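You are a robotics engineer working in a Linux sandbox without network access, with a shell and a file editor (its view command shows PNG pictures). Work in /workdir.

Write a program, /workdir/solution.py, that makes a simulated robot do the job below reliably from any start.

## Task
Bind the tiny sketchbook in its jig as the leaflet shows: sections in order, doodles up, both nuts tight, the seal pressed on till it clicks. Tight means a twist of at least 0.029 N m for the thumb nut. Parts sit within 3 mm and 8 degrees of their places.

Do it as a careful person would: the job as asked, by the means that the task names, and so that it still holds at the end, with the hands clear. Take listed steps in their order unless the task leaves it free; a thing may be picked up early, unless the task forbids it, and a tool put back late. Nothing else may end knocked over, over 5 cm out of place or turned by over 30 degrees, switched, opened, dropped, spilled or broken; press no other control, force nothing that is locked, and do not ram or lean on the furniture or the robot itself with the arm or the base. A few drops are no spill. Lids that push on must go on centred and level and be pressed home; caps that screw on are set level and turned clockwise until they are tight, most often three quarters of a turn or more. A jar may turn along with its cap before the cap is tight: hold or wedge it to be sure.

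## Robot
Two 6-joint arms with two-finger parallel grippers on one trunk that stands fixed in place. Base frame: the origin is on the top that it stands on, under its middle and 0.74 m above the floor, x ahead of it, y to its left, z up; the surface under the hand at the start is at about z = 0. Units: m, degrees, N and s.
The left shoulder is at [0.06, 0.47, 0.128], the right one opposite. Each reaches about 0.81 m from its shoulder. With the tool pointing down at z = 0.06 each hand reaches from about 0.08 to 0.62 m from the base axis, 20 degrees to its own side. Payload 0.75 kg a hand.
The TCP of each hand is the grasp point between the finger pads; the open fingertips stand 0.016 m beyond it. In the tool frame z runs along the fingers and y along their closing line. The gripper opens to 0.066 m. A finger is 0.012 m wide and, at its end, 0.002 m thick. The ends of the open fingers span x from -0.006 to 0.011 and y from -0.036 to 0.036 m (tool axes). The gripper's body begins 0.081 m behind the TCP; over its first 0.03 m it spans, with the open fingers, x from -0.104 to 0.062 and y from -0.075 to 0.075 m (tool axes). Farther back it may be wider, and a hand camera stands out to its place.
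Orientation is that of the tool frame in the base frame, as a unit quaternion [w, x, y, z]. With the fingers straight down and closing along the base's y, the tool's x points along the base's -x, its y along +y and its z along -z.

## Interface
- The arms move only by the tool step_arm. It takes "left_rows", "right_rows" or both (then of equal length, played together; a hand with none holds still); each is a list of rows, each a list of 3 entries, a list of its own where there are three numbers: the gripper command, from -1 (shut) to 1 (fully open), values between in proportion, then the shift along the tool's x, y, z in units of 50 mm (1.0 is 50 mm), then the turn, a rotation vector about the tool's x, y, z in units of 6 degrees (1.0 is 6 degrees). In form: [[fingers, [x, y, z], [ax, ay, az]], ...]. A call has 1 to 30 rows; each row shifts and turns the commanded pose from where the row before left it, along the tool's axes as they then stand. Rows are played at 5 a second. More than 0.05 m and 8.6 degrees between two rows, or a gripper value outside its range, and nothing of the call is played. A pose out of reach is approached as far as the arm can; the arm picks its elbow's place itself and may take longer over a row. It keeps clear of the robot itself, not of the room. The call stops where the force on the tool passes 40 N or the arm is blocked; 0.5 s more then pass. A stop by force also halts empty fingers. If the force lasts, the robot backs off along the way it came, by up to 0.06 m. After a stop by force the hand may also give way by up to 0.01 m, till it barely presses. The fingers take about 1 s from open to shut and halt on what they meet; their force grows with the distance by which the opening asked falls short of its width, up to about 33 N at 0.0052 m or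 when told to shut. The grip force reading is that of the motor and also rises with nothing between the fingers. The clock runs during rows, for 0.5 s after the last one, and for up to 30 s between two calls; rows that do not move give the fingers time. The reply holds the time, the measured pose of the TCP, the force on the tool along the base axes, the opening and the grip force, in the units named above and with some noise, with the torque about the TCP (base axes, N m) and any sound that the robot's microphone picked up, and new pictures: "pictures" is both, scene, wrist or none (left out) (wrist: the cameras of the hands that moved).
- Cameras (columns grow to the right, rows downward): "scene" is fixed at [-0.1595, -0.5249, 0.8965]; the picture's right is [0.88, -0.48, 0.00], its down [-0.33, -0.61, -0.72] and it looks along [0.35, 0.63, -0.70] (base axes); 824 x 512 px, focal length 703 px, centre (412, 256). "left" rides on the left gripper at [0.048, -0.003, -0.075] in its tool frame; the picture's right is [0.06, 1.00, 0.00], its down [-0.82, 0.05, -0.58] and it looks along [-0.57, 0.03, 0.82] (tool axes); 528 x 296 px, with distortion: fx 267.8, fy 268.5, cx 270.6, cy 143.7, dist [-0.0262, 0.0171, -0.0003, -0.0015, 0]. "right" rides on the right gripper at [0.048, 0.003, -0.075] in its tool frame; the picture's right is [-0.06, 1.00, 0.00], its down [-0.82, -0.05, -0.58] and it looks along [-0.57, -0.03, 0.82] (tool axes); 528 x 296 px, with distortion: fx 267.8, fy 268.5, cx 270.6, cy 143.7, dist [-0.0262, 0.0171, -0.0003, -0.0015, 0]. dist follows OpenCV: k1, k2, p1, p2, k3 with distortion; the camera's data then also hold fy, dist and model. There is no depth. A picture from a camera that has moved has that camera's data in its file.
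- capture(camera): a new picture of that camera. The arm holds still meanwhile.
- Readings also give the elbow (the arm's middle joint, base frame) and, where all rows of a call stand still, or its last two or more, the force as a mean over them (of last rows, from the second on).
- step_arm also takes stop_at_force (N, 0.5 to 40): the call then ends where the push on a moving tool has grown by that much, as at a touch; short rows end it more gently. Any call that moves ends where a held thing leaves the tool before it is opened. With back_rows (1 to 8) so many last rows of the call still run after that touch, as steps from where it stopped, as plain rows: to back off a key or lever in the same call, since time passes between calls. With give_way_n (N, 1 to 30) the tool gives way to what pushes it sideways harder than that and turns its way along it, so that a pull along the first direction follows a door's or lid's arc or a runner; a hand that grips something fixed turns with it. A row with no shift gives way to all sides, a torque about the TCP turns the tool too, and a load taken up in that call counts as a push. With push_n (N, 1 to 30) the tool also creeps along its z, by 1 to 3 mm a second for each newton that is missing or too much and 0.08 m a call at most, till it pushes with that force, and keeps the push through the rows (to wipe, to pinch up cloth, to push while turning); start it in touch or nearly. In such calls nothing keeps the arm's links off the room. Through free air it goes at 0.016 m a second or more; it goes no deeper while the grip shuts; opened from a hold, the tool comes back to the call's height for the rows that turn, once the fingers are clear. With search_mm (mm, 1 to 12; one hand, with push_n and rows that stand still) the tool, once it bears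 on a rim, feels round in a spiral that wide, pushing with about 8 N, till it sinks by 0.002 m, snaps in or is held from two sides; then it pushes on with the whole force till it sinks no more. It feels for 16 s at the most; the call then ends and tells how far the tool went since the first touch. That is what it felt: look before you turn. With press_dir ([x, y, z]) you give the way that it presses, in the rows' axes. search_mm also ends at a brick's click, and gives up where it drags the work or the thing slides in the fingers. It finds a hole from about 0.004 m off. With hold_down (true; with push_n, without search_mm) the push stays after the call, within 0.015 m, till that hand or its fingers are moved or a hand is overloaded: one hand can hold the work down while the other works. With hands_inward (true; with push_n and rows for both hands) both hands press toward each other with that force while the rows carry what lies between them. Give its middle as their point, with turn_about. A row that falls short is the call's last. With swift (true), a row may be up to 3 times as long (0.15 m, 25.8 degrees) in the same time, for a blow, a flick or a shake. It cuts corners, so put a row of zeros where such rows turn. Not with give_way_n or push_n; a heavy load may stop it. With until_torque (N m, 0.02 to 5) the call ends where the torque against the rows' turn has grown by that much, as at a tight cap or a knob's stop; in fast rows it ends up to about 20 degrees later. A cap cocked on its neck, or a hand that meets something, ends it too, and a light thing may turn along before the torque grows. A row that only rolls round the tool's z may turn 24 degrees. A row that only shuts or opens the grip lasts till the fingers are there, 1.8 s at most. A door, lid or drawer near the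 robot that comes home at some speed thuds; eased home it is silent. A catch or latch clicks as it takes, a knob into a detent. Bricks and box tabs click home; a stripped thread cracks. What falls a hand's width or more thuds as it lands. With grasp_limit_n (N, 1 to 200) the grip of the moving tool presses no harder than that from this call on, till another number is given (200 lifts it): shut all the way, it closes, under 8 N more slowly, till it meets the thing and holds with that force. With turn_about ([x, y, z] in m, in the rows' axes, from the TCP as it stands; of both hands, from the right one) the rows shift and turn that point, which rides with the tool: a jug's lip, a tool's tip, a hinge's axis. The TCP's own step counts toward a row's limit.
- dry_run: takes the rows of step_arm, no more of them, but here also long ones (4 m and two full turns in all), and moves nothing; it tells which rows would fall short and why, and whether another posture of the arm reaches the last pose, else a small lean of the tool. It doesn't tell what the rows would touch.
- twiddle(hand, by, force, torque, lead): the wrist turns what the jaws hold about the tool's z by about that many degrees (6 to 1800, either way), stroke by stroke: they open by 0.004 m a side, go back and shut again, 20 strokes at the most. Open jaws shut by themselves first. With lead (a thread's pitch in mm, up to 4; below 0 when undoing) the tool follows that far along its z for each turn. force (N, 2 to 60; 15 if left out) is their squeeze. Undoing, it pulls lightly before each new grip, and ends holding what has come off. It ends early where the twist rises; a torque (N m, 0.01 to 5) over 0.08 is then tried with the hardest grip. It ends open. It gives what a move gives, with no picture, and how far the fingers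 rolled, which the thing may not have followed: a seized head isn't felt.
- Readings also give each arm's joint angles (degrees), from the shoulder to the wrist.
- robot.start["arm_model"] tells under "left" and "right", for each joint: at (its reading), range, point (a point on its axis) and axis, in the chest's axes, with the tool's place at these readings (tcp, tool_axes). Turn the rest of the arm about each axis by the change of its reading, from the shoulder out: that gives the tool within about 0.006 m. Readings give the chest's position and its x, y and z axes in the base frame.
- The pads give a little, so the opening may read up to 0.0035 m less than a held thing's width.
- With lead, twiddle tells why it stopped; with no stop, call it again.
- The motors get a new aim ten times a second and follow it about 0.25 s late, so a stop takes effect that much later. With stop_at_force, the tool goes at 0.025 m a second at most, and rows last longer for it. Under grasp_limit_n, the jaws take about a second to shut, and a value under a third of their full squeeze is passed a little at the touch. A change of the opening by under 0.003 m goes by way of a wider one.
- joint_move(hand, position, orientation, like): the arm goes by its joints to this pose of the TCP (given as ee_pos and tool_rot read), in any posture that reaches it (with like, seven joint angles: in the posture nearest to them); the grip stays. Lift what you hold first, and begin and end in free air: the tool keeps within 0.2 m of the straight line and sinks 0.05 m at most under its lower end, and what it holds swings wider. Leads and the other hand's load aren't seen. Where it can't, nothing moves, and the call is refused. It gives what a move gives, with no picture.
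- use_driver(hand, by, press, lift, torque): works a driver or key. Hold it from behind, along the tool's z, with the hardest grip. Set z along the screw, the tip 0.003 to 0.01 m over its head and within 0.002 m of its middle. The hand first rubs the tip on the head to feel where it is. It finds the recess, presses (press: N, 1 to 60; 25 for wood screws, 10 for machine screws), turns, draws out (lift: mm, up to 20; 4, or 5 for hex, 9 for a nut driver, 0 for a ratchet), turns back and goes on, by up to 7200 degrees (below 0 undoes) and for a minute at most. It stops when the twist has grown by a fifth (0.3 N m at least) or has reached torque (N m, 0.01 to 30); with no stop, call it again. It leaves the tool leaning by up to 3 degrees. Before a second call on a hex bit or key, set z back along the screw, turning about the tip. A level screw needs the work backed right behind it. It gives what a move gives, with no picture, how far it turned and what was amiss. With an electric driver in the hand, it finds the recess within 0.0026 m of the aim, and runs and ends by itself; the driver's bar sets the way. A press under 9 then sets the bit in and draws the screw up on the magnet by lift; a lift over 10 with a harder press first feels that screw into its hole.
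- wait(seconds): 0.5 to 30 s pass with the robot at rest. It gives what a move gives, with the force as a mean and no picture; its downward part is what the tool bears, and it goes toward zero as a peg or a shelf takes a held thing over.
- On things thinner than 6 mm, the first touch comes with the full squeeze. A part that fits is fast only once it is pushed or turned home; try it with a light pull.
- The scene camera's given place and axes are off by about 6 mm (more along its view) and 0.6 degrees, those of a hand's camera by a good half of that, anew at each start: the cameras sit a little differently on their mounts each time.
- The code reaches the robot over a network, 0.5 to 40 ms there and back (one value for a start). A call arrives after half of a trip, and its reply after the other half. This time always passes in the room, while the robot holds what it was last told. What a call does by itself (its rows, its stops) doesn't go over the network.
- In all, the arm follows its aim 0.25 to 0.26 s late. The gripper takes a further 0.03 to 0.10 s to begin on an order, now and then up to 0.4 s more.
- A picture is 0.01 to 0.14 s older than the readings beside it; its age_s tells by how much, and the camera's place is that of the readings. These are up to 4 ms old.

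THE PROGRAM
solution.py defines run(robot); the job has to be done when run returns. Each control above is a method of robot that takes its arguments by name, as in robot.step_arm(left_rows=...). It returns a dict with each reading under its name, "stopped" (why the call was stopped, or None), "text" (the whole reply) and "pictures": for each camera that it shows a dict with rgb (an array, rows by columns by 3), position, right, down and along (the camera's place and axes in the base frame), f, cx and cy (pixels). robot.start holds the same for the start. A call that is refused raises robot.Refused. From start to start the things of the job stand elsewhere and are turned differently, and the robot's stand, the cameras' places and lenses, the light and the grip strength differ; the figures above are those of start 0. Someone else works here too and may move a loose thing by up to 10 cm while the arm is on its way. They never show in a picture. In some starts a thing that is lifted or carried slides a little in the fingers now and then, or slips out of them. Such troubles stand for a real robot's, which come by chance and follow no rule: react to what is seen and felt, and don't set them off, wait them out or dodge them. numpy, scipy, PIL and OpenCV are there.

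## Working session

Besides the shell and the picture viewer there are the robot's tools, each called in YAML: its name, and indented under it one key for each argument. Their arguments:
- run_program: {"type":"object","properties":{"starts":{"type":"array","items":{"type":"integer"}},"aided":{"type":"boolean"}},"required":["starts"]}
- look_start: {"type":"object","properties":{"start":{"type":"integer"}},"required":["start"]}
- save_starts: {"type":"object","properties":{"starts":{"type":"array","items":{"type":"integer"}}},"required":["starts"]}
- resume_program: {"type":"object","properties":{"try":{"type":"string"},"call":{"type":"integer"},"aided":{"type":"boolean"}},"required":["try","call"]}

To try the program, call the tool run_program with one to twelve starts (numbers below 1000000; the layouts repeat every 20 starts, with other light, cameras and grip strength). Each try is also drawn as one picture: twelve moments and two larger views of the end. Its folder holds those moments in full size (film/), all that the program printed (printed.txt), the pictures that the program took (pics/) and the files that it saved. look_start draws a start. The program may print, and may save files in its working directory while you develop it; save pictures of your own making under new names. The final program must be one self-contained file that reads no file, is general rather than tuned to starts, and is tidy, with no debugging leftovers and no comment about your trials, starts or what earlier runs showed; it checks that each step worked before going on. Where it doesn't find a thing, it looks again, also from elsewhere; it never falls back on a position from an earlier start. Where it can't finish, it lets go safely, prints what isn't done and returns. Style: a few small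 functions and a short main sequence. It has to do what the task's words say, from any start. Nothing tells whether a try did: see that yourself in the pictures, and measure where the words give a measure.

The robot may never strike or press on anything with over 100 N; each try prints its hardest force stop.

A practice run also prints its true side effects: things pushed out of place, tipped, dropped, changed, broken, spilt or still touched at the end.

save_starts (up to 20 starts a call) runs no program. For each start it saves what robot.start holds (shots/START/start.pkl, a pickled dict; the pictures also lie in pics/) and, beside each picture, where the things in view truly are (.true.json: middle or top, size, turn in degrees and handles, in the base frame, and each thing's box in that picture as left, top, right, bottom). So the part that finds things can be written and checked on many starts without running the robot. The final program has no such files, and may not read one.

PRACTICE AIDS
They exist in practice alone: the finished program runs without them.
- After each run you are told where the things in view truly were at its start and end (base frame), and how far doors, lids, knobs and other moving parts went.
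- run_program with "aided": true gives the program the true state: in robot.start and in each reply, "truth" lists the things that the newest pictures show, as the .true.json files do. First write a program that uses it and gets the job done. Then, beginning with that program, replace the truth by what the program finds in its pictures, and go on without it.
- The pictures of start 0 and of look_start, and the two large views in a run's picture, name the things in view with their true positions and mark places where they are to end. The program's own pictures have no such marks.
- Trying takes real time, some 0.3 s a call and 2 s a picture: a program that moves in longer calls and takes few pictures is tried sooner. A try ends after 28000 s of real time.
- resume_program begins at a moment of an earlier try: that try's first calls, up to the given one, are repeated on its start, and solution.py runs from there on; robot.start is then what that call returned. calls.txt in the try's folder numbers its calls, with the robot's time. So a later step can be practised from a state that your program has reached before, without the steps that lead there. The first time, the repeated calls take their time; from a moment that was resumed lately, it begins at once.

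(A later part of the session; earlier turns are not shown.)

```bash
cd /workdir/dev; wc -l src/*.py; cat src/a_geom.py src/d_arm.py
```

```text
   76 src/a_geom.py
   42 src/b_shapes.py
   94 src/c_view.py
  191 src/d_arm.py
   49 src/e_calib.py
  218 src/f_parts.py
  244 src/g_bench.py
   82 src/h_job.py
  996 total
"""Binds the tiny sketchbook in its jig.

The left arm assembles; the right arm passes it what lies beyond its reach. Poses are 4 x 4 matrices in the base
frame. The frame of a part sits in the middle of its underside, with z up and y toward the spine. The frame of a hand
sits between the fingertips, with z up the fingers, x along their closing line and y toward the camera.
"""
import cv2
import numpy as np
from scipy.optimize import least_squares
from scipy.spatial.transform import Rotation

MM, DEG = 1e-3, np.pi / 180


class Trouble(Exception):
    """A step did not work, but may be tried again."""


class Lost(Exception):
    """The job cannot be finished."""


# ---------------------------------------------------------------- poses

def pose(place=(0, 0, 0), turn=(0, 0, 0)):
    T = np.eye(4)
    T[:3, :3], T[:3, 3] = cv2.Rodrigues(np.array(turn, float))[0], place
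    return T


def shift(x=0, y=0, z=0):
    return pose((x, y, z))


def upright(place, yaw=0):
    return pose(place, (0, 0, yaw))


def inverse(T):
    return np.linalg.inv(T)


def apply(T, points):
    return np.asarray(points) @ T[:3, :3].T + T[:3, 3]


def vector(T):
    """The place and the rotation vector of a pose."""
    return np.r_[T[:3, 3], Rotation.from_matrix(T[:3, :3]).as_rotvec()]


def nudge(x):
    return pose(x[:3], x[3:])


def yaw_of(T):
    return np.arctan2(T[1, 0] - T[0, 1], T[0, 0] + T[1, 1])


def tilt_of(T):
    return np.arccos(np.clip(T[2, 2], -1, 1))


def levelled(T):
    return upright(T[:3, 3], yaw_of(T))


def apart(A, B):
    """The distance between two poses along the table."""
    return np.linalg.norm(A[:2, 3] - B[:2, 3])


def wrap(angle):
    return (angle + np.pi) % (2 * np.pi) - np.pi


# ---------------------------------------------------------------- arms

JOINTS = [0, 1, 3, 4, 5, 6]
TOOL_TO_HAND = np.array([[0, 1, 0, 0], [1, 0, 0, 0], [0, 0, -1, 16 * MM], [0, 0, 0, 1]])
OPEN = 66 * MM
FRICTION = np.array([0.16, 0.66, 0.48, 0.16, 0.28, 0.24]) * DEG  # how far each joint trails its command


class Arm:
    def __init__(self, robot, side):
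        self.robot, self.side = robot, side
        model, chest = robot.start["arm_model"][side], np.array(robot.start["chest position"])
        self.zero, self.limits = np.radians(model["at"])[JOINTS], np.radians(model["range"])[JOINTS]
        self.pivots, self.axes = np.array(model["point"])[JOINTS] + chest, np.array(model["axis"])[JOINTS]
        self.axes /= np.linalg.norm(self.axes, axis=1, keepdims=True)
        self.home = pose(model["tcp"] + chest, Rotation.from_matrix(np.transpose(model["tool_axes"])).as_rotvec())
        self.offsets = np.zeros(6)                           # true joint angles less those read
        self.sag = np.array([[0, -0.75, -0.4, 0, 0, -0.1], [0, -0.37, 0, 0, 0, 0]]) * DEG  # and its growth with reach
        self.nudges = np.tile(1.4 * FRICTION, (2, 1))        # the pulses that just start a joint, down and up
        self.table = np.zeros(3)                             # the chroma of the table in this arm's camera
        self.read(robot.start)
        self.opening, self.held, self.span = OPEN, None, 0
        picture = robot.start["pictures"][side]
        axes = Rotation.from_matrix(np.transpose([picture["right"], picture["down"], picture["along"]]))
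        self.mount = inverse(self.hand) @ pose(picture["position"], axes.as_rotvec())
        self.mount_by_fingers(picture)
        self.resync()

    def forward(self, angles):
        """The hand's pose at these joint angles, and its Jacobian."""
        T, axes, pivots = np.eye(4), [], []
        for axis, pivot, angle in zip(self.axes, self.pivots, angles - self.zero):
            axes.append(T[:3, :3] @ axis)
            pivots.append(apply(T, pivot))
            T = T @ pose(pivot, axis * angle) @ pose(-pivot)
        T = T @ self.home @ TOOL_TO_HAND
        return T, np.c_[np.cross(axes, T[:3, 3] - pivots), axes].T

    def backward(self, goal, angles=None):
        """The joint angles for a pose of the hand, or None where it has none."""
        if angles is None:
            bearing = np.arctan2(*(goal[:3, 3] - self.pivots[0])[1::-1])
            sign = np.sign(self.axes[0, 2])
            angles = np.array([sign * bearing, 0.2, 1.8, 0, 1.1, sign * wrap(bearing - yaw_of(goal) + np.pi / 2)])
        for _ in range(40):
            T, J = self.forward(angles)
            miss = np.r_[goal[:3, 3] - T[:3, 3], vector(goal @ inverse(T))[3:]]
            if np.abs(miss).max() < 1e-6:
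                return np.r_[angles[:5], wrap(angles[5])]
            step = np.linalg.lstsq(J, miss, rcond=None)[0]
            angles = angles + step * min(1, 0.3 / np.abs(step).max())
        return None

    def reaches(self, *goals):
        margin = np.array([5, 5, 18, 60, 5, 5]) * DEG
        angles = [self.backward(goal) for goal in goals]
        return all(q is not None and np.all((q > self.limits[:, 0] + margin) & (q < self.limits[:, 1] - margin))
                   for q in angles)

    def read(self, reply):
        w, x, y, z = reply[self.side + "_tool_rot"]
        tool = pose(reply[self.side + "_ee_pos"], Rotation.from_quat([x, y, z, w]).as_rotvec())
        self.angles = self.backward(tool @ TOOL_TO_HAND, np.radians(reply[self.side + "_joint angles"])[JOINTS])
        self.width, self.reply = reply[self.side + "_grip_width"], reply

    @property
    def hand(self):
        return self.forward(self.angles + self.offsets)[0]

    def load(self, angles):
        return np.array([1, (np.linalg.norm((self.forward(angles)[0][:3, 3] - self.pivots[0])[:2]) - 0.35) / 0.1])

    def slack(self, angles):
        """The command that just holds the joints at these angles."""
        return angles + self.load(angles) @ self.sag

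    def resync(self):
        """Gives the arm an absolute command where it stands, since rows only tell how the command changes."""
        aim = self.slack(self.angles)
        tool = self.forward(aim)[0] @ inverse(TOOL_TO_HAND)
        self.read(self.robot.joint_move(hand=self.side, position=tool[:3, 3].tolist(),
                                        orientation=np.roll(Rotation.from_matrix(tool[:3, :3]).as_quat(), 1).tolist(),
                                        like=self.reply[self.side + "_joint angles"]))
        self.aim, self.synced = aim, True

    def row(self, step):
        return [2 * self.opening / OPEN - 1, (step[:3] / 0.05).tolist(), (step[3:] / (6 * DEG)).tolist()]

    def rows(self, commands):
        tools = [self.forward(q)[0] @ inverse(TOOL_TO_HAND) for q in [self.aim, *commands]]
        return [self.row(vector(inverse(a) @ b)) for a, b in zip(tools, tools[1:])]

    def clears_base(self, goal):
        """Whether the gripper's body keeps clear of the arm's own base, with a little to spare."""
        way = (self.pivots[0] - apply(goal, (0, 0, 0.1)))[:2]
        if np.linalg.norm(way) > 0.21:
            return True
        end = self.backward(shift(*(12 * MM * way / np.linalg.norm(way))) @ goal) - self.offsets
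        rows = self.rows(np.linspace(self.aim, end, 13)[1:])
        return "fall short" not in self.robot.dry_run(**{self.side + "_rows": rows})["text"]

    def send(self, rows, aim, **options):
        """Plays rows that end at this command. Tells why they were cut short, which leaves the command unknown."""
        self.read(self.robot.step_arm(**{self.side + "_rows": rows}, **options))
        stopped = self.reply["stopped"] or next((key for key in self.reply if "out of reach" in key), "")
        self.aim, self.synced = (self.angles, False) if stopped else (aim, self.synced)
        return stopped

    def play(self, commands, **options):
        for first in range(0, len(commands), 30):
            some = commands[first:first + 30]
            stopped = self.send(self.rows(some), some[-1], **options)
            if stopped:
                raise Trouble(f"the {self.side} arm was {stopped}")

    def roll(self, angle, pace, hold, **options):
        """Takes up a command, then rolls the hand clockwise by the last joint alone."""
        count = int(abs(angle) / pace) + 1
        aim = self.backward(self.forward(hold)[0] @ upright((0, 0, 0), -angle), hold + np.eye(6)[5] * angle)
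        return self.send(self.rows([hold]) + [self.row(np.eye(6)[5] * angle / count)] * count, aim, **options)

    def push(self, force, **options):
        """Presses along the fingers. Tells whether something clicked."""
        self.send([self.row(np.zeros(6))] * 8, self.aim, push_n=force, **options)
        self.aim, self.synced = self.angles, False
        return "click" in str(self.reply.get("heard"))

    def move(self, *goals, speed=1.0, learn=True, **options):
        """Goes through these poses, each joint led by its friction, and leaves the joints slack at the last one."""
        commands, start = [], self.angles
        for goal in goals:
            if not self.reaches(goal):
                raise Trouble(f"the {self.side} arm does not reach {goal[:3, 3].round(3)}")
            end = self.backward(goal) - self.offsets
            travel = end - start
            length = max(np.abs(travel).max() / (5 * DEG), *(
                np.linalg.norm(part) / most for q in (start, end)
                for part, most in zip(np.split(self.forward(q)[1] @ travel, 2), (35 * MM, 6.5 * DEG))))
            count = int(length / speed) + 2
            pace = np.minimum(1, np.minimum(np.arange(count), np.arange(count)[::-1]) / 2 + 0.5)
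            lead = FRICTION * np.tanh(travel / (0.1 * DEG))
            commands += [self.slack(start + travel * done) + lead for done in np.cumsum(pace) / pace.sum()]
            start = end
        self.play(commands + [commands[-1], self.slack(end)], **options)
        if not self.synced and self.hand[2, 3] > 25 * MM:
            self.resync()
        elif learn:
            self.sag += np.outer(self.load(end) * (0.2, 0.06), (end - self.angles) * (np.abs(travel) > 1 * DEG))

    def settle(self, goal, point=(0, 0, 0), within=0.4 * MM):
        """Taps the joints with short pulses till a point of the hand is where the goal puts it."""
        tapped, wrist = [0, 1, 2, 5], self.aim[3:5]
        for _ in range(16):
            hand, J = self.forward(self.angles + self.offsets)
            miss, twist = apply(goal, point) - apply(hand, point), wrap(yaw_of(goal) - yaw_of(hand))
            if np.hypot(*miss[:2]) < within and abs(miss[2]) < 2 * within and abs(twist) < within / (30 * MM):
                return
            J = np.vstack([J[:3] + np.cross(J[3:].T, hand[:3, :3] @ point).T, 20 * MM * J[5]])[:, tapped]
            step = np.zeros(6)
            step[tapped] = np.linalg.solve(J, np.r_[miss, 20 * MM * twist])
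            step[tapped] *= np.abs(step[tapped]) * np.linalg.norm(J, axis=0) > 0.45 * within
            way, before, hold = np.sign(step), self.angles, self.slack(self.angles + step)
            which, hold[3:5] = ((way > 0).astype(int), np.arange(6)), wrist
            self.play([hold + way * self.nudges[which], hold])
            short = np.abs(step) - (self.angles - before) * way
            change = np.where(short > 0.8 * np.abs(step), 0.15, np.clip(0.6 * short / FRICTION, -0.3, 0.15))
            self.nudges[which] += np.abs(way) * change * FRICTION
            self.nudges = np.clip(self.nudges, 0.7 * FRICTION, 3 * FRICTION)

    def fingers(self, opening, **options):
        self.opening = opening
        self.play([self.aim], **options)

    def mount_by_fingers(self, picture):
        """Corrects the camera's place on the hand from where the fingers show."""
        view = View(picture, self.mount)
        dark = -np.log(view.rgb.mean(axis=2) + 25)
        hand, _ = view.fit(finger_edges(self.width), np.eye(4), spread(20, 20, 0.4, 0.4), (25, 16, 10, 6, 3, 2), dark)
        self.mount = inverse(hand) @ self.mount

    def look(self):
        self.play([self.aim], pictures="wrist")
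        hand = self.hand
        view = View(self.reply["pictures"][self.side], hand @ self.mount, self.table)
        for finger in np.split(finger_edges(self.width), 2):
            outline = view.pixels(apply(hand, finger[:, :3]))
            ends, roots = outline[[0, -1]], outline[[13, -14]]
            view.hide(np.vstack([outline, ends + 8 * (ends - roots)]))
        return view
```

```bash
cd /workdir/dev; cat src/g_bench.py
```

```text
# ---------------------------------------------------------------- finding and fetching

HANDOVER = np.array([0.14, 0.05, 0])
PEDESTAL = 15 * MM


def survey_pose(x, y):
    return upright((x, y, 0.2), np.pi / 2) @ pose(turn=(15 * DEG, 0, 0))


def at_height(T, z):
    return upright((T[0, 3], T[1, 3], z), yaw_of(T))


def finger_points(grip):
    """Points of the room that the fingers take up and sweep through, in the hand's frame."""
    return np.array([[side * x, y, z] for z in np.arange(0, 41, 5) * MM for side in (1, -1)
                     for x in np.linspace(grip.span / 2 - MM, grip.opening / 2 + 2 * MM + 0.43 * z, 5)
                     for y in np.linspace(-MM - 0.34 * z, 9 * MM + 0.21 * z, 5)])


def crossing(eyes, points):
    """The point nearest to the rays from these eyes through these points."""
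    rays = [(point - eye) / np.linalg.norm(point - eye) for eye, point in zip(eyes, points)]
    across = [np.eye(3) - np.outer(ray, ray) for ray in rays]
    return np.linalg.solve(sum(across), sum(A @ eye for A, eye in zip(across, eyes)))


class Bench:
    """Both arms, the jig with the book in it, and what is known about where the parts lie."""

    def __init__(self, robot):
        self.left, self.right = Arm(robot, "left"), Arm(robot, "right")
        self.jig = self.book = None   # the book's frame is that of the back cover
        self.level = 0                # the height of the stack over the jig's bed
        self.areas, self.surveys = [], 0
        self.hint = None              # where the wanted part was last
        self.taken = []               # places of nuts that are on their posts
        self.failed = []              # poses of a hand in which it got nothing

    def over_jig(self, points, margin=0):
        return np.all(np.abs(apply(inverse(self.jig), points)[..., :2]) < np.array([55, 70]) * MM + margin, -1)

    def blocked(self, points):
        """Whether one of these points lies in the jig, its corner guides or the stack."""
        x, y, z = apply(inverse(self.jig), points).T / MM
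        guides = (np.abs(np.abs(x) - 24) < 7) & (np.abs(np.abs(y) - 21) < 7) & (z < 40.5)
        stack = (np.abs(x) < 24) & (np.abs(y) < 21) & (z < (JIG_BED + self.level) / MM - 1)
        posts = (np.hypot(np.abs(x) - 16, y - 17) < 4) & (z < 62) & (self.level > 0)
        return np.any(guides | stack | posts | self.over_jig(points, 2 * MM) & (z < JIG_TOP / MM - 2.5))

    def route(self, arm, goal):
        """Up, across and down to a pose, no higher than the way needs."""
        height = 0.08
        if self.jig is not None and arm.reaches(goal):
            way = [arm.forward(q)[0][:3, 3] for q in np.linspace(arm.angles + arm.offsets, arm.backward(goal), 16)]
            height = 0.08 if np.any(self.over_jig(way, 25 * MM)) else 0.05
        legs = [at_height(T, height) for T in (arm.hand, goal) if T[2, 3] < height - 10 * MM]
        return [leg for leg in legs if arm.reaches(leg)] + [goal]

    def travel(self, arm, goal):
        """Takes a hand to a pose. The other hand makes room first."""
        other, side = (self.right, -1) if arm is self.left else (self.left, 1)
        if side * (other.hand[1, 3] - goal[1, 3]) < 0.26 and apart(other.hand, goal) < 0.34:
            away = [upright((0.28, goal[1, 3] + side * 0.29, 0.11), yaw) for yaw in (yaw_of(other.hand), np.pi / 2)]
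            other.move(*self.route(other, away[0] if other.reaches(away[0]) else away[1]))
        arm.move(*self.route(arm, goal))

    def look_from(self, arm, goal):
        arm.opening = OPEN
        self.travel(arm, goal)
        return arm.look()

    def find_jig(self):
        for y in (0.16, 0.08, 0.24, 0.32, 0.0):
            jig = sight_jig(self.look_from(self.left, survey_pose(0.22, y)))
            if jig is not None:
                return at_height(jig, 0)
        raise Trouble("the jig is not to be seen")

    def calibrate(self):
        """Looks at the jig from several sides, to learn its place, the arms' errors and the table's colour."""
        jig, sightings = self.find_jig(), []
        eyes = {self.left: apply(jig, [(-0.02, -0.07, 0.18), (-0.09, 0, 0.2), (-0.07, 0.1, 0.17), (0.06, 0.04, 0.21),
                                       (0, 0.075, 0.17)]),
                self.right: [(0.36, -0.1, 0.28), (0.28, -0.06, 0.22), (0.15, 0, 0.24), (0.2, -0.06, 0.31)]}
        for arm in eyes:
            tints = []
            for goal in filter(arm.reaches, [gaze(arm, eye, jig[:3, 3] + (0, 0, JIG_TOP)) for eye in eyes[arm]]):
                view = self.look_from(arm, goal)
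                seen = sight_jig(view, jig)
                if seen is not None:
                    sightings.append((arm, arm.angles, inverse(view.camera) @ seen))
                    around = rectangle(0.15, 0.17, 0, 5 * MM)[:, :3]
                    tints.append(view.tints_at(seen, around)[view.seen(view.pixels(apply(seen, around)))])
            if len(tints) < 2:
                raise Trouble(f"the {arm.side} camera does not find the jig")
            arm.table = np.median(np.vstack(tints), 0)
        self.jig = calibrate(list(eyes), sightings, jig)
        self.book = self.jig @ shift(z=JIG_BED)

    def scan(self, arm, x, y):
        """Takes a picture from high up. Gives the areas in it to be searched: the table, the jig and the stack."""
        view = self.look_from(arm, survey_pose(x, y))
        middle = view.on_plane([view.centre], 0.013)[0]
        on_jig = [(view, apply(self.jig, (0, 0, z)), radius) for z, radius in ((JIG_TOP, 0.09), (JIG_BED + self.level, 0.04))]
        return [(view, middle, 0.2)] + on_jig * bool(self.over_jig(middle, 0.08))

    def survey(self):
        """Takes new pictures of the whole table, each time from somewhat different places."""
        x, dy = [(0.2, 0), (0.17, 0.065), (0.26, -0.03)][self.surveys % 3]
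        self.surveys += 1
        stands = [(self.right, x + 0.03, y) for y in (-0.06, -0.2)] + [(self.left, x, y) for y in (0.51, 0.37, 0.23, 0.09)]
        self.areas = [area for arm, x, y in stands for area in self.scan(arm, x, y + dy)]

    def look_around(self, T):
        x, y = np.clip(T[:2, 3] - (0.06, 0), (0.12, -0.3), (0.3, 0.55))
        self.areas[:0] = self.scan(self.left if y > 0 else self.right, max(x, 0.2) if abs(y) > 0.27 else x, y)

    def places(self, part):
        """Where a part may lie: where it was last, where it shows well, where it shows faintly; then all anew."""
        hint, self.hint = self.hint, None
        if hint is not None:
            yield hint
            self.look_around(hint)
        for attempt in range(3):
            if attempt or not self.areas:
                self.survey()
            tried, faint = [], []
            is_new = lambda T: T[0, 3] < self.jig[0, 3] + 0.2 and all(apart(T, S) > 0.015 for S in tried + self.taken)
            for area in list(self.areas):
                for T, score in spot(part, *area):
                    if score > 0.7 and is_new(T):
                        tried.append(T)
                        yield T
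                    elif score > 0.2:
                        faint.append((T, score))
            for T, _ in sorted(faint, key=lambda fit: -fit[1]):
                if is_new(T) and len(tried) < 3 + attempt:
                    tried.append(T)
                    yield T

    def choose(self, part, T):
        """An arm that can take the part, and its grip. The left arm does the binding, so it comes first."""
        def rank(option):
            arm, grip = option
            grasp = T @ grip.pose
            failures = sum(np.all(np.abs(vector(inverse(S) @ grasp)) < spread(6, 6, 10, 20)) for S in self.failed)
            awkward = abs(wrap(yaw_of(grasp) - (0 if arm is self.left else np.pi))) * (not isinstance(part, Page))
            return failures, 0 if arm is self.left and grip.final else 1 if arm is self.right else 2, not grip.final, awkward

        for arm, grip in sorted([(arm, grip) for arm in (self.left, self.right) for grip in part.grips()], key=rank):
            grasp = T @ grip.pose
            if (tilt_of(grasp) < 40 * DEG and arm.reaches(grasp, grasp @ shift(y=3 * MM, z=40 * MM))
                    and not self.blocked(apply(grasp, finger_points(grip))) and arm.clears_base(grasp)):
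                return arm, grip
        return None, None

    def sight(self, arm, part, T, stand):
        """Looks from close by for a part that should be about there. Gives its pose, or None."""
        lowest, highest = (JIG_TOP, 0.06) if self.over_jig(T[:3, 3]) else (0, PEDESTAL)
        middle, eyes, tops = np.r_[T[:2, 3], np.clip(T[2, 3], lowest, highest)], [], []
        for aside in (20 * MM, -10 * MM) if part.round else (0,):
            view = self.look_from(arm, stand @ shift(x=aside) if arm.reaches(stand @ shift(x=aside)) else stand)
            fits = [T for T, score in spot(part, view, middle, 0.02 if eyes else 0.05)
                    if score > 0.35 and all(apart(T, S) > 0.01 for S in self.taken)]
            if not fits:
                return None
            middle = fits[0][:3, 3]
            eyes.append(view.camera[:3, 3])
            tops.append(apply(fits[0], (0, 0, part.height)))
        if part.round:
            x, y, top = crossing(eyes, tops)
            return shift(x, y, max(0, top - part.height))
        return fits[0]

    def locate(self, part):
        """Brings an open hand over the part. Gives the arm, its grip and the part's pose."""
        for T in self.places(part):
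            arm, grip = self.choose(part, T)
            for _ in range(3):
                if arm is None:
                    break
                aim, looker = T @ grip.pose, arm
                T = self.sight(arm, part, T, aim @ shift(y=3 * MM, z=35 * MM))
                arm, grip = (None, None) if T is None else self.choose(part, T)
                if arm is looker and np.all(np.abs(vector(inverse(aim) @ T @ grip.pose)) < spread(10, 15, 12, 15)):
                    return arm, grip, T
        raise Lost(f"the {part.name} is not to be found")

    def pick(self, arm, grip, T):
        """Takes the part at this pose."""
        grasp, arm.opening, self.hint = T @ grip.pose, grip.opening, T
        self.failed.append(grasp)
        arm.move(grasp @ shift(z=20 * MM), grasp, speed=0.3, learn=False)
        if grip.span < 20 * MM:
            arm.settle(grasp, within=0.7 * MM)
        arm.fingers(0, grasp_limit_n=10)
        if abs(arm.width - grip.span + 0.5 * MM) > 2.5 * MM:
            raise Trouble("the fingers closed on something else or on nothing")
        arm.held, self.hint = shift(0, *(inverse(arm.hand) @ grasp)[1:3, 3]) @ inverse(grip.pose), None
        arm.span = arm.width
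        self.failed.pop()
        for view, _, _ in self.areas:
            view.hide(view.pixels(apply(T, circle(0, 0, 5 * MM, 10 * MM, 8)[:, :3])))
        arm.move(shift(z=20 * MM) @ grasp, speed=0.4, learn=False)

    def let_go(self, arm, rise=25 * MM):
        arm.fingers(min(OPEN, arm.width + 12 * MM))
        arm.held = None
        arm.move(shift(z=rise) @ arm.hand, speed=0.4, learn=False)

    def relay(self, arm):
        """Sets the held part down on the table, where the left arm can take it the way it needs to."""
        goals = [upright(HANDOVER, yaw * DEG) @ inverse(arm.held) for yaw in (0, 45, -45, 90, -90, 135, -135, 180)]
        goal = next((goal for goal in goals if arm.reaches(goal, shift(z=50 * MM) @ goal)), goals[0])
        self.travel(arm, shift(z=25 * MM) @ goal)
        arm.move(shift(z=max(0, -0.5 * MM - goal[2, 3])) @ goal, speed=0.25, learn=False)
        self.hint = at_height(arm.hand @ arm.held, 0)
        self.let_go(arm)

    def fetch(self, part):
        """Gets the part into the left hand."""
        for _ in range(4):
            arm, grip, T = self.locate(part)
            self.pick(arm, grip, T)
            if arm is self.left and grip.final:
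                return
            self.relay(arm)
        raise Trouble(f"the {part.name} could not be taken the right way")

    def recover(self):
        """Empties the hands after a step that failed, and looks where a part that slipped out has got to."""
        for arm in (self.left, self.right):
            if arm.held is not None:
                arm.play([arm.aim] * 5)
                if abs(arm.width - arm.span) < 1.5 * MM:
                    arm.move(shift(z=12 * MM) @ arm.hand, speed=0.2, learn=False)
                    self.relay(arm)
                else:
                    arm.held = None
                    self.look_around(arm.hand)
            elif arm.hand[2, 3] < 0.07:
                self.let_go(arm)
```

```bash
cd /workdir/dev; cat src/h_job.py src/f_parts.py
```

```text
# ---------------------------------------------------------------- binding

def measure(bench, part):
    """Looks how the part sits in the left hand."""
    arm = bench.left
    view, T = arm.look(), arm.hand @ arm.held
    if part.round:
        T, score = best_fit(view, part, T @ np.array(part.variants), spread(3, 0.3, 0.1, 0.01))
    else:
        T, score = best_fit(view, part, [T @ pose(turn=(x * DEG, 0, 0)) for x in (0, 8, 16, -8)], spread(3, 1.5, 4, 3))
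    if score < 0.35:
        raise Trouble(f"the {part.name} has shifted in the fingers")
    arm.held = inverse(arm.hand) @ T


def enter(bench, part, goal, depth):
    """Lines the held part up just over a pose, then dips it with the shoulder, which moves it least aside."""
    arm = bench.left
    bench.travel(arm, shift(z=10 * MM) @ goal @ inverse(arm.held))
    measure(bench, part)
    angles = arm.backward(goal @ inverse(arm.held))
    up = np.eye(6)[1] / arm.forward(angles)[1][2, 1]
    over = arm.forward(angles + 2.5 * MM * up)[0]
    arm.move(over, speed=0.2)
    arm.settle(over, apply(arm.held, (0, part.hole_y, 0)))
    arm.move(arm.forward(arm.angles + arm.offsets - (2.5 * MM + depth) * up)[0], speed=0.06, learn=False)


def inspect(bench):
    """Looks at the book from over the posts."""
    return bench.look_from(bench.left, bench.book @ shift(y=6 * MM, z=POST_TOP + 10 * MM))


def check(bench, part, goal, allowed):
    """Makes sure that a part lies where it should, and takes note of where the posts stand."""
    view = inspect(bench)
    leans = [pose(turn=(x * DEG, y * DEG, 0)) for x, y in ((0, 0), (5, 0), (-5, 0), (0, 5), (0, -5))]
    T, score = best_fit(view, part, goal @ np.array(leans), spread(3, 1.5, 3, 3))
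    if score < 0.4 or np.any(np.abs(vector(inverse(goal) @ T)) > allowed):
        bench.hint = T
        raise Trouble(f"the {part.name} does not lie in its place")
    if part is BACK:
        bench.book = best_fit(view, part, [at_height(T, JIG_BED)], spread(2, 0.1, 0.1, 2))[0]
    posts = BACK.marks(apply(inverse(bench.book), view.camera[:3, 3]))
    T, score = view.fit(posts, bench.book, spread(2, 0.1, 0.1, 2), (3, 2, 1.5))
    if score > 0.7:
        bench.book = bench.book @ nudge(0.5 * vector(inverse(bench.book) @ T))
    bench.level += part.height


def lay_cover(bench, part):
    bed = bench.jig @ shift(z=JIG_BED)
    enter(bench, part, bed @ shift(z=4 * MM), 4 * MM)
    bench.let_go(bench.left, 22 * MM)
    check(bench, part, bed, spread(2, 2.5, 3, 2.5))


def thread(bench, part):
    """Puts a part over both posts and lays it on the stack."""
    arm, on = bench.left, bench.book @ shift(y=POST_Y - part.hole_y)
    if arm.held[0, 0] < 0:
        on = on @ upright((0, 0, 0), np.pi)
    enter(bench, part, on @ shift(z=POST_TOP), 5 * MM)
    measure(bench, part)
    if apply(inverse(bench.book) @ arm.hand @ arm.held, (0, part.hole_y, 0))[2] > POST_TOP - 2 * MM:
        raise Trouble(f"the {part.name} missed the posts")
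    arm.move(on @ shift(z=bench.level + max(0, arm.held[2, 3]) + 0.7 * MM) @ inverse(arm.held), speed=0.1, learn=False)
    bench.let_go(arm, POST_TOP - bench.level)
    check(bench, part, on @ shift(z=bench.level), spread(2.5, 3.5, 6, 5))


def install(bench, part, put):
    """Fetches a part and puts it in, and tries again if that fails."""
    for attempt in range(8):
        try:
            if attempt:
                bench.recover()
            bench.fetch(part)
            return put(bench, part)
        except Trouble as trouble:
            print(f"{part.name}: {trouble}")
    raise Lost(f"the {part.name} could not be put in")
# ---------------------------------------------------------------- the parts and how they are found

POST_X, POST_Y, POST_TOP = 16 * MM, 17 * MM, 26 * MM
STUD_Y, STUD_TOP = -8 * MM, 6 * MM


def patch(xs, ys, z):
    return np.array([[x * MM, y * MM, z] for x in xs for y in ys])


class Grip:
    """A way to hold a part: the width between the fingers, and the hand's pose in the part's frame."""

    def __init__(self, span, yaw, place, back=0, lean=0, final=True):
        self.span, self.final, self.opening = span, final, min(OPEN, span + 14 * MM)
        self.pose = upright(np.array(place) * MM, yaw * DEG) @ pose(turn=(lean * DEG, 0, 0)) @ shift(y=-back * MM)


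class Part:
    """Something to be bound in. Colours are chroma over that of the table."""
    turns, doubt, variants = [0], spread(10, 6, 0.1, 0.01), [np.eye(4)]

    def __init__(self, name, size, holes=(), hole_y=0):
        self.name, self.hole_y = name, hole_y * MM
        self.width, self.depth, self.height = np.array(size) * MM
        self.holes, self.round = [x * MM for x in holes], size[0] == size[1]

    def grips(self):
        return [Grip(self.width, yaw, (0, 0, 1.5)) for yaw in range(0, 360, 30)]

    def outline(self, eye):
        return rectangle(self.width, self.depth, self.height, 3 * MM, corner=3 * MM)

    def marks(self, eye):
        return np.vstack([circle(x, self.hole_y, self.height, 2.35 * MM, 16, hole=True) for x in self.holes])

    def edges(self, eye):
        return np.vstack([self.outline(eye), self.marks(eye)])

    def tone(self, tints):
        return tints[..., 2]

    def stencil(self, x, y):
        """Where the tone is high, and where it is low."""
        reach = np.min([np.hypot(x - hole, y) for hole in self.holes], 0)
        return (reach > 2.8 * MM) & (reach < 4.6 * MM), reach < 1.8 * MM

    def could_be(self, view, T):
        ring = np.vstack([circle(x, 0, self.height, 3.7 * MM, 8)[:, :3] for x in self.holes])
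        return np.mean(view.tints_at(T, ring) @ [0, 1, -0.5] < -0.15) > 0.45

    def looks_right(self, view, T):
        return self.could_be(view, T)


class Strip(Part):
    turns, doubt = np.arange(0, 180, 6) * DEG, spread(10, 6, 1, 15)

    def grips(self):
        return ([Grip(self.width, yaw, (0, 0, z), 3) for z in (-1.5, 0.3) for yaw in (0, 180)]
                + [Grip(self.depth, yaw, (x, 0, 0.3), 4, final=False) for x in (0, -12, 12) for yaw in (90, -90)])


class Nut(Part):
    def outline(self, eye):
        return circle(0, 0, self.height, 5.75 * MM, 24)

    def marks(self, eye):
        return circle(0, 0, self.height, 1.75 * MM, 16, hole=True)


class Seal(Part):
    variants = [shift(x * MM, y * MM) for x in (-2, 0, 2) for y in (-2, 0, 2)]

    def edges(self, eye):
        rim = circle(0, 0, 6.7 * MM, 5.85 * MM, 48)
        far = rim[:, :2] @ eye[:2] < 3 * MM * np.linalg.norm(eye[:2])
        return np.vstack([rim[far], circle(0, 0, 7.3 * MM, 4.4 * MM, 20)])

    def tone(self, tints):
        return tints[..., 2] + tints[..., 1]

    def stencil(self, x, y):
        return np.hypot(x, y) < 3.5 * MM, np.abs(np.hypot(x, y) - 6 * MM) < 1.2 * MM

    def could_be(self, view, T):
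        dome, rim = (view.tints_at(T, circle(0, 0, z * MM, r * MM, 12)[:, :3]) for r, z in ((2, 7.5), (5.3, 6)))
        return np.hypot(*(dome.mean(0)[:2] - (0, 0.08))) < 0.15 and np.mean(rim[:, 2] < dome[:, 2].mean()) > 0.8


class Page(Part):
    turns, doubt = np.arange(0, 180, 12) * DEG, spread(10, 8, 0.3, 15)
    variants = [upright((0, 0, 0), k * np.pi / 2) for k in range(4)]

    def __init__(self, name, colour, painted=None):
        super().__init__(name, (45, 41.2, 1.6), (-16, 16), 16)
        self.colour, self.painted = np.array(colour), painted

    def grips(self):
        return [Grip(self.depth if yaw % 180 else self.width, yaw, (0, 0, z), back, lean, yaw == lean == 0 and back == 2)
                for z in (-2, 0.3) for lean in (0, 15, -15, 30, -30) for back in (2, 15, -7) for yaw in (0, 180, 90, -90)]

    def tone(self, tints):
        return np.exp(-0.5 * np.sum((tints[..., :2] - self.colour) ** 2, -1) / (0.05 + 0.25 * np.hypot(*self.colour)) ** 2)

    def stencil(self, x, y):
        out = np.maximum(np.abs(x) - self.width / 2, np.abs(y) - self.depth / 2)
        return (out < -0.5 * MM) & (out > -4 * MM), (out > MM) & (out < 4 * MM)

    def could_be(self, view, T):
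        margin = rectangle(self.width - 4 * MM, self.depth - 4 * MM, self.height, 4 * MM)[:, :3]
        return self.tone(view.tints_at(T, margin)).mean() > 0.35

    def looks_right(self, view, T):
        """Its colour and its holes must show. White and grey have one hue, but the white section is painted blue."""
        margin = np.median(view.tints_at(T, patch(range(-10, 11, 2), (15, 17), self.height)), 0)
        face = view.tints_at(T, patch(range(-14, 15, 2), range(-16, 9, 2), self.height)).mean(0)
        holes = view.tints_at(T, patch((-17, -16, -15, 15, 16, 17), (15.3, 16.7), self.height))
        return (self.tone(margin) > 0.35 and np.linalg.norm(holes - margin, axis=1).mean() > 0.3
                and self.painted in (None, face[0] < margin[0] - 0.04))


class FrontCover(Page):
    def __init__(self, name):
        Part.__init__(self, name, (49.8, 43.8, 2), (-16, 16), 17)

    def walled(self, edges, eye):
        """The cover is dark all over: where a wall faces the eye, what shows is the foot of that wall."""
        facing = np.sum(edges[:, [4, 3]] * [1, -1] * (eye[:2] - edges[:, :2]), 1) > 0
        return edges - np.outer(facing, [0, 0, self.height, 0, 0, 0])

    def outline(self, eye):
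        return self.walled(super().outline(eye), eye)

    def marks(self, eye):
        return self.walled(super().marks(eye), eye)

    def tone(self, tints):
        red, blue = tints[..., 0], tints[..., 1]
        return np.clip(np.min([4 * (red + blue) - 1, 6 * (blue - red), 12 * red], 0), 0, 1)

    def looks_right(self, view, T):
        return self.tone(view.tints_at(T, patch((-9, 0, 9), (-8,), STUD_TOP - MM))) @ [1, -2, 1] > 1


class BackCover(FrontCover):
    def grips(self):
        """Across both posts if that can be done, else by one."""
        both = [Grip(36 * MM, yaw, (0, 17, 12), 3, lean, final=lean == 0) for lean in (0, 15, -15, 30, -30) for yaw in (0, 180)]
        return both + [Grip(4 * MM, yaw, (x, 17, 15), 3, lean, final=False)
                       for lean in (20, -20, 35, -35) for yaw in range(0, 360, 30) for x in (-16, 16)]

    def marks(self, eye):
        """The flanks and tips of the posts."""
        corners = [(2 * MM, 0, 17 * MM), (2 * MM, 0, 23 * MM), (1 * MM, 0, POST_TOP)]
        flank = np.vstack([line(*corners[:2], 4), line(*corners[1:], 2)])
        post = np.vstack([flank, flank * [-1, 1, 1, 1, -1, -1], circle(0, 0, POST_TOP, 1 * MM, 12)[2:5]])
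        frames = [upright((x, POST_Y, 0), np.arctan2(eye[1] - POST_Y, eye[0] - x) + np.pi / 2) for x in self.holes]
        return np.vstack([np.c_[apply(T, post[:, :3]), post[:, 3:] @ T[:3, :3].T] for T in frames])

    def looks_right(self, view, T):
        return np.all(view.tints_at(T, patch((-16, 16), (17,), 21 * MM))[:, 1] < -0.1)


PAGES = [Page("white section", (-0.02, 0.12), painted=True), Page("pink section", (0.48, 0.26)),
         Page("blue section", (-0.40, 0.47)), Page("yellow section", (0.11, -0.89)),
         Page("green section", (-0.45, -0.28)), Page("orange section", (0.50, -0.53)),
         Page("grey section", (-0.02, 0.13), painted=False)]
BACK, FRONT = BackCover("back cover"), FrontCover("front cover")
STRIP, NUT, SEAL = Strip("spine strip", (45.8, 9.4, 3), (-16, 16)), Nut("thumb nut", (12, 12, 9), [0]), Seal("seal", (12, 12, 8))


def guesses(part, view, middle, radius):
    """Level poses, within a radius of a point, at which the picture is most like the part."""
    x, y = np.meshgrid(*[np.arange(-radius - 35 * MM, radius + 35 * MM, MM)] * 2)
    pixels = view.pixels(middle + np.dstack([x, y, np.full_like(x, part.height)]))
    seen = (view.sample(view.free, pixels) > 0.9).astype(np.float32)
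    plan = view.sample(part.tone(view.tints).astype(np.float32), pixels) * seen
    a, b = np.meshgrid(*[np.arange(-38, 39) * MM] * 2)
    scores = []
    for yaw in part.turns:
        high, low = (region / region.sum() for region in part.stencil(*apply(upright((0, 0, 0), -yaw), np.dstack([a, b, 0 * a])).transpose(2, 0, 1)[:2]))
        scores.append(cv2.filter2D(plan, -1, high - low) * (cv2.filter2D(seen, -1, high + low) > (1.5 if isinstance(part, Page) else 1.95)))
    best, turn = np.max(scores, 0) * (np.hypot(x, y) < radius), np.argmax(scores, 0)
    peaks = np.flatnonzero((best == cv2.dilate(best, np.ones((9, 9)))) & (best > (0.25 if isinstance(part, Page) else 0.1)))
    poses = [upright(middle + [x.flat[i], y.flat[i], 0], part.turns[turn.flat[i]])
             for i in peaks[np.argsort(-best.flat[peaks])][:60]]
    return [T for T in poses if part.could_be(view, T)]


def refine(view, part, T, doubt):
    """Fits a part to the picture: a plate first to where its colour ends. Gives its pose and a score."""
    eye = lambda: apply(inverse(T), view.camera[:3, 3])
    prior, scale = T, view.focal[0] * MM / np.linalg.norm(eye())
    if isinstance(part, Page):
        T, _ = view.fit(part.outline(eye()), T, doubt, np.array([4, 2]) * scale + 1, part.tone(view.tints).astype(np.float32))
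    T, _ = view.fit(part.edges(eye()), T, doubt, [scale + 1], prior=prior)
    return view.fit(part.edges(eye()), T, doubt, (2, 1.5), prior=prior)


def best_fit(view, part, starts, doubt):
    fits = [refine(view, part, start, doubt) for start in starts]
    return max([(T, score * (1 if part.looks_right(view, T) else 0.5)) for T, score in fits], key=lambda fit: fit[1])


def spot(part, view, middle, radius):
    """The fits of a part within a radius of a point, the best first. A plate may lie aslant on other things."""
    fits = []
    for guess in guesses(part, view, middle, radius)[:2 if isinstance(part, Page) else 8]:
        starts = guess @ np.array(part.variants)
        T, score = best_fit(view, part, starts, part.doubt)
        if isinstance(part, Page) and score < 0.85:
            leans = [pose(turn=(x * DEG, y * DEG, 0)) for x in (-18, 0, 18) for y in (-18, 0, 18)]
            slant, better = best_fit(view, part, [start @ lean for start in starts for lean in leans], spread(10, 8, 8, 15))
            if better > score + 0.08 and tilt_of(slant) > 6 * DEG:
                T, score = slant, better
        fits.append((T, score))
    return sorted(fits, key=lambda fit: -fit[1])
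```

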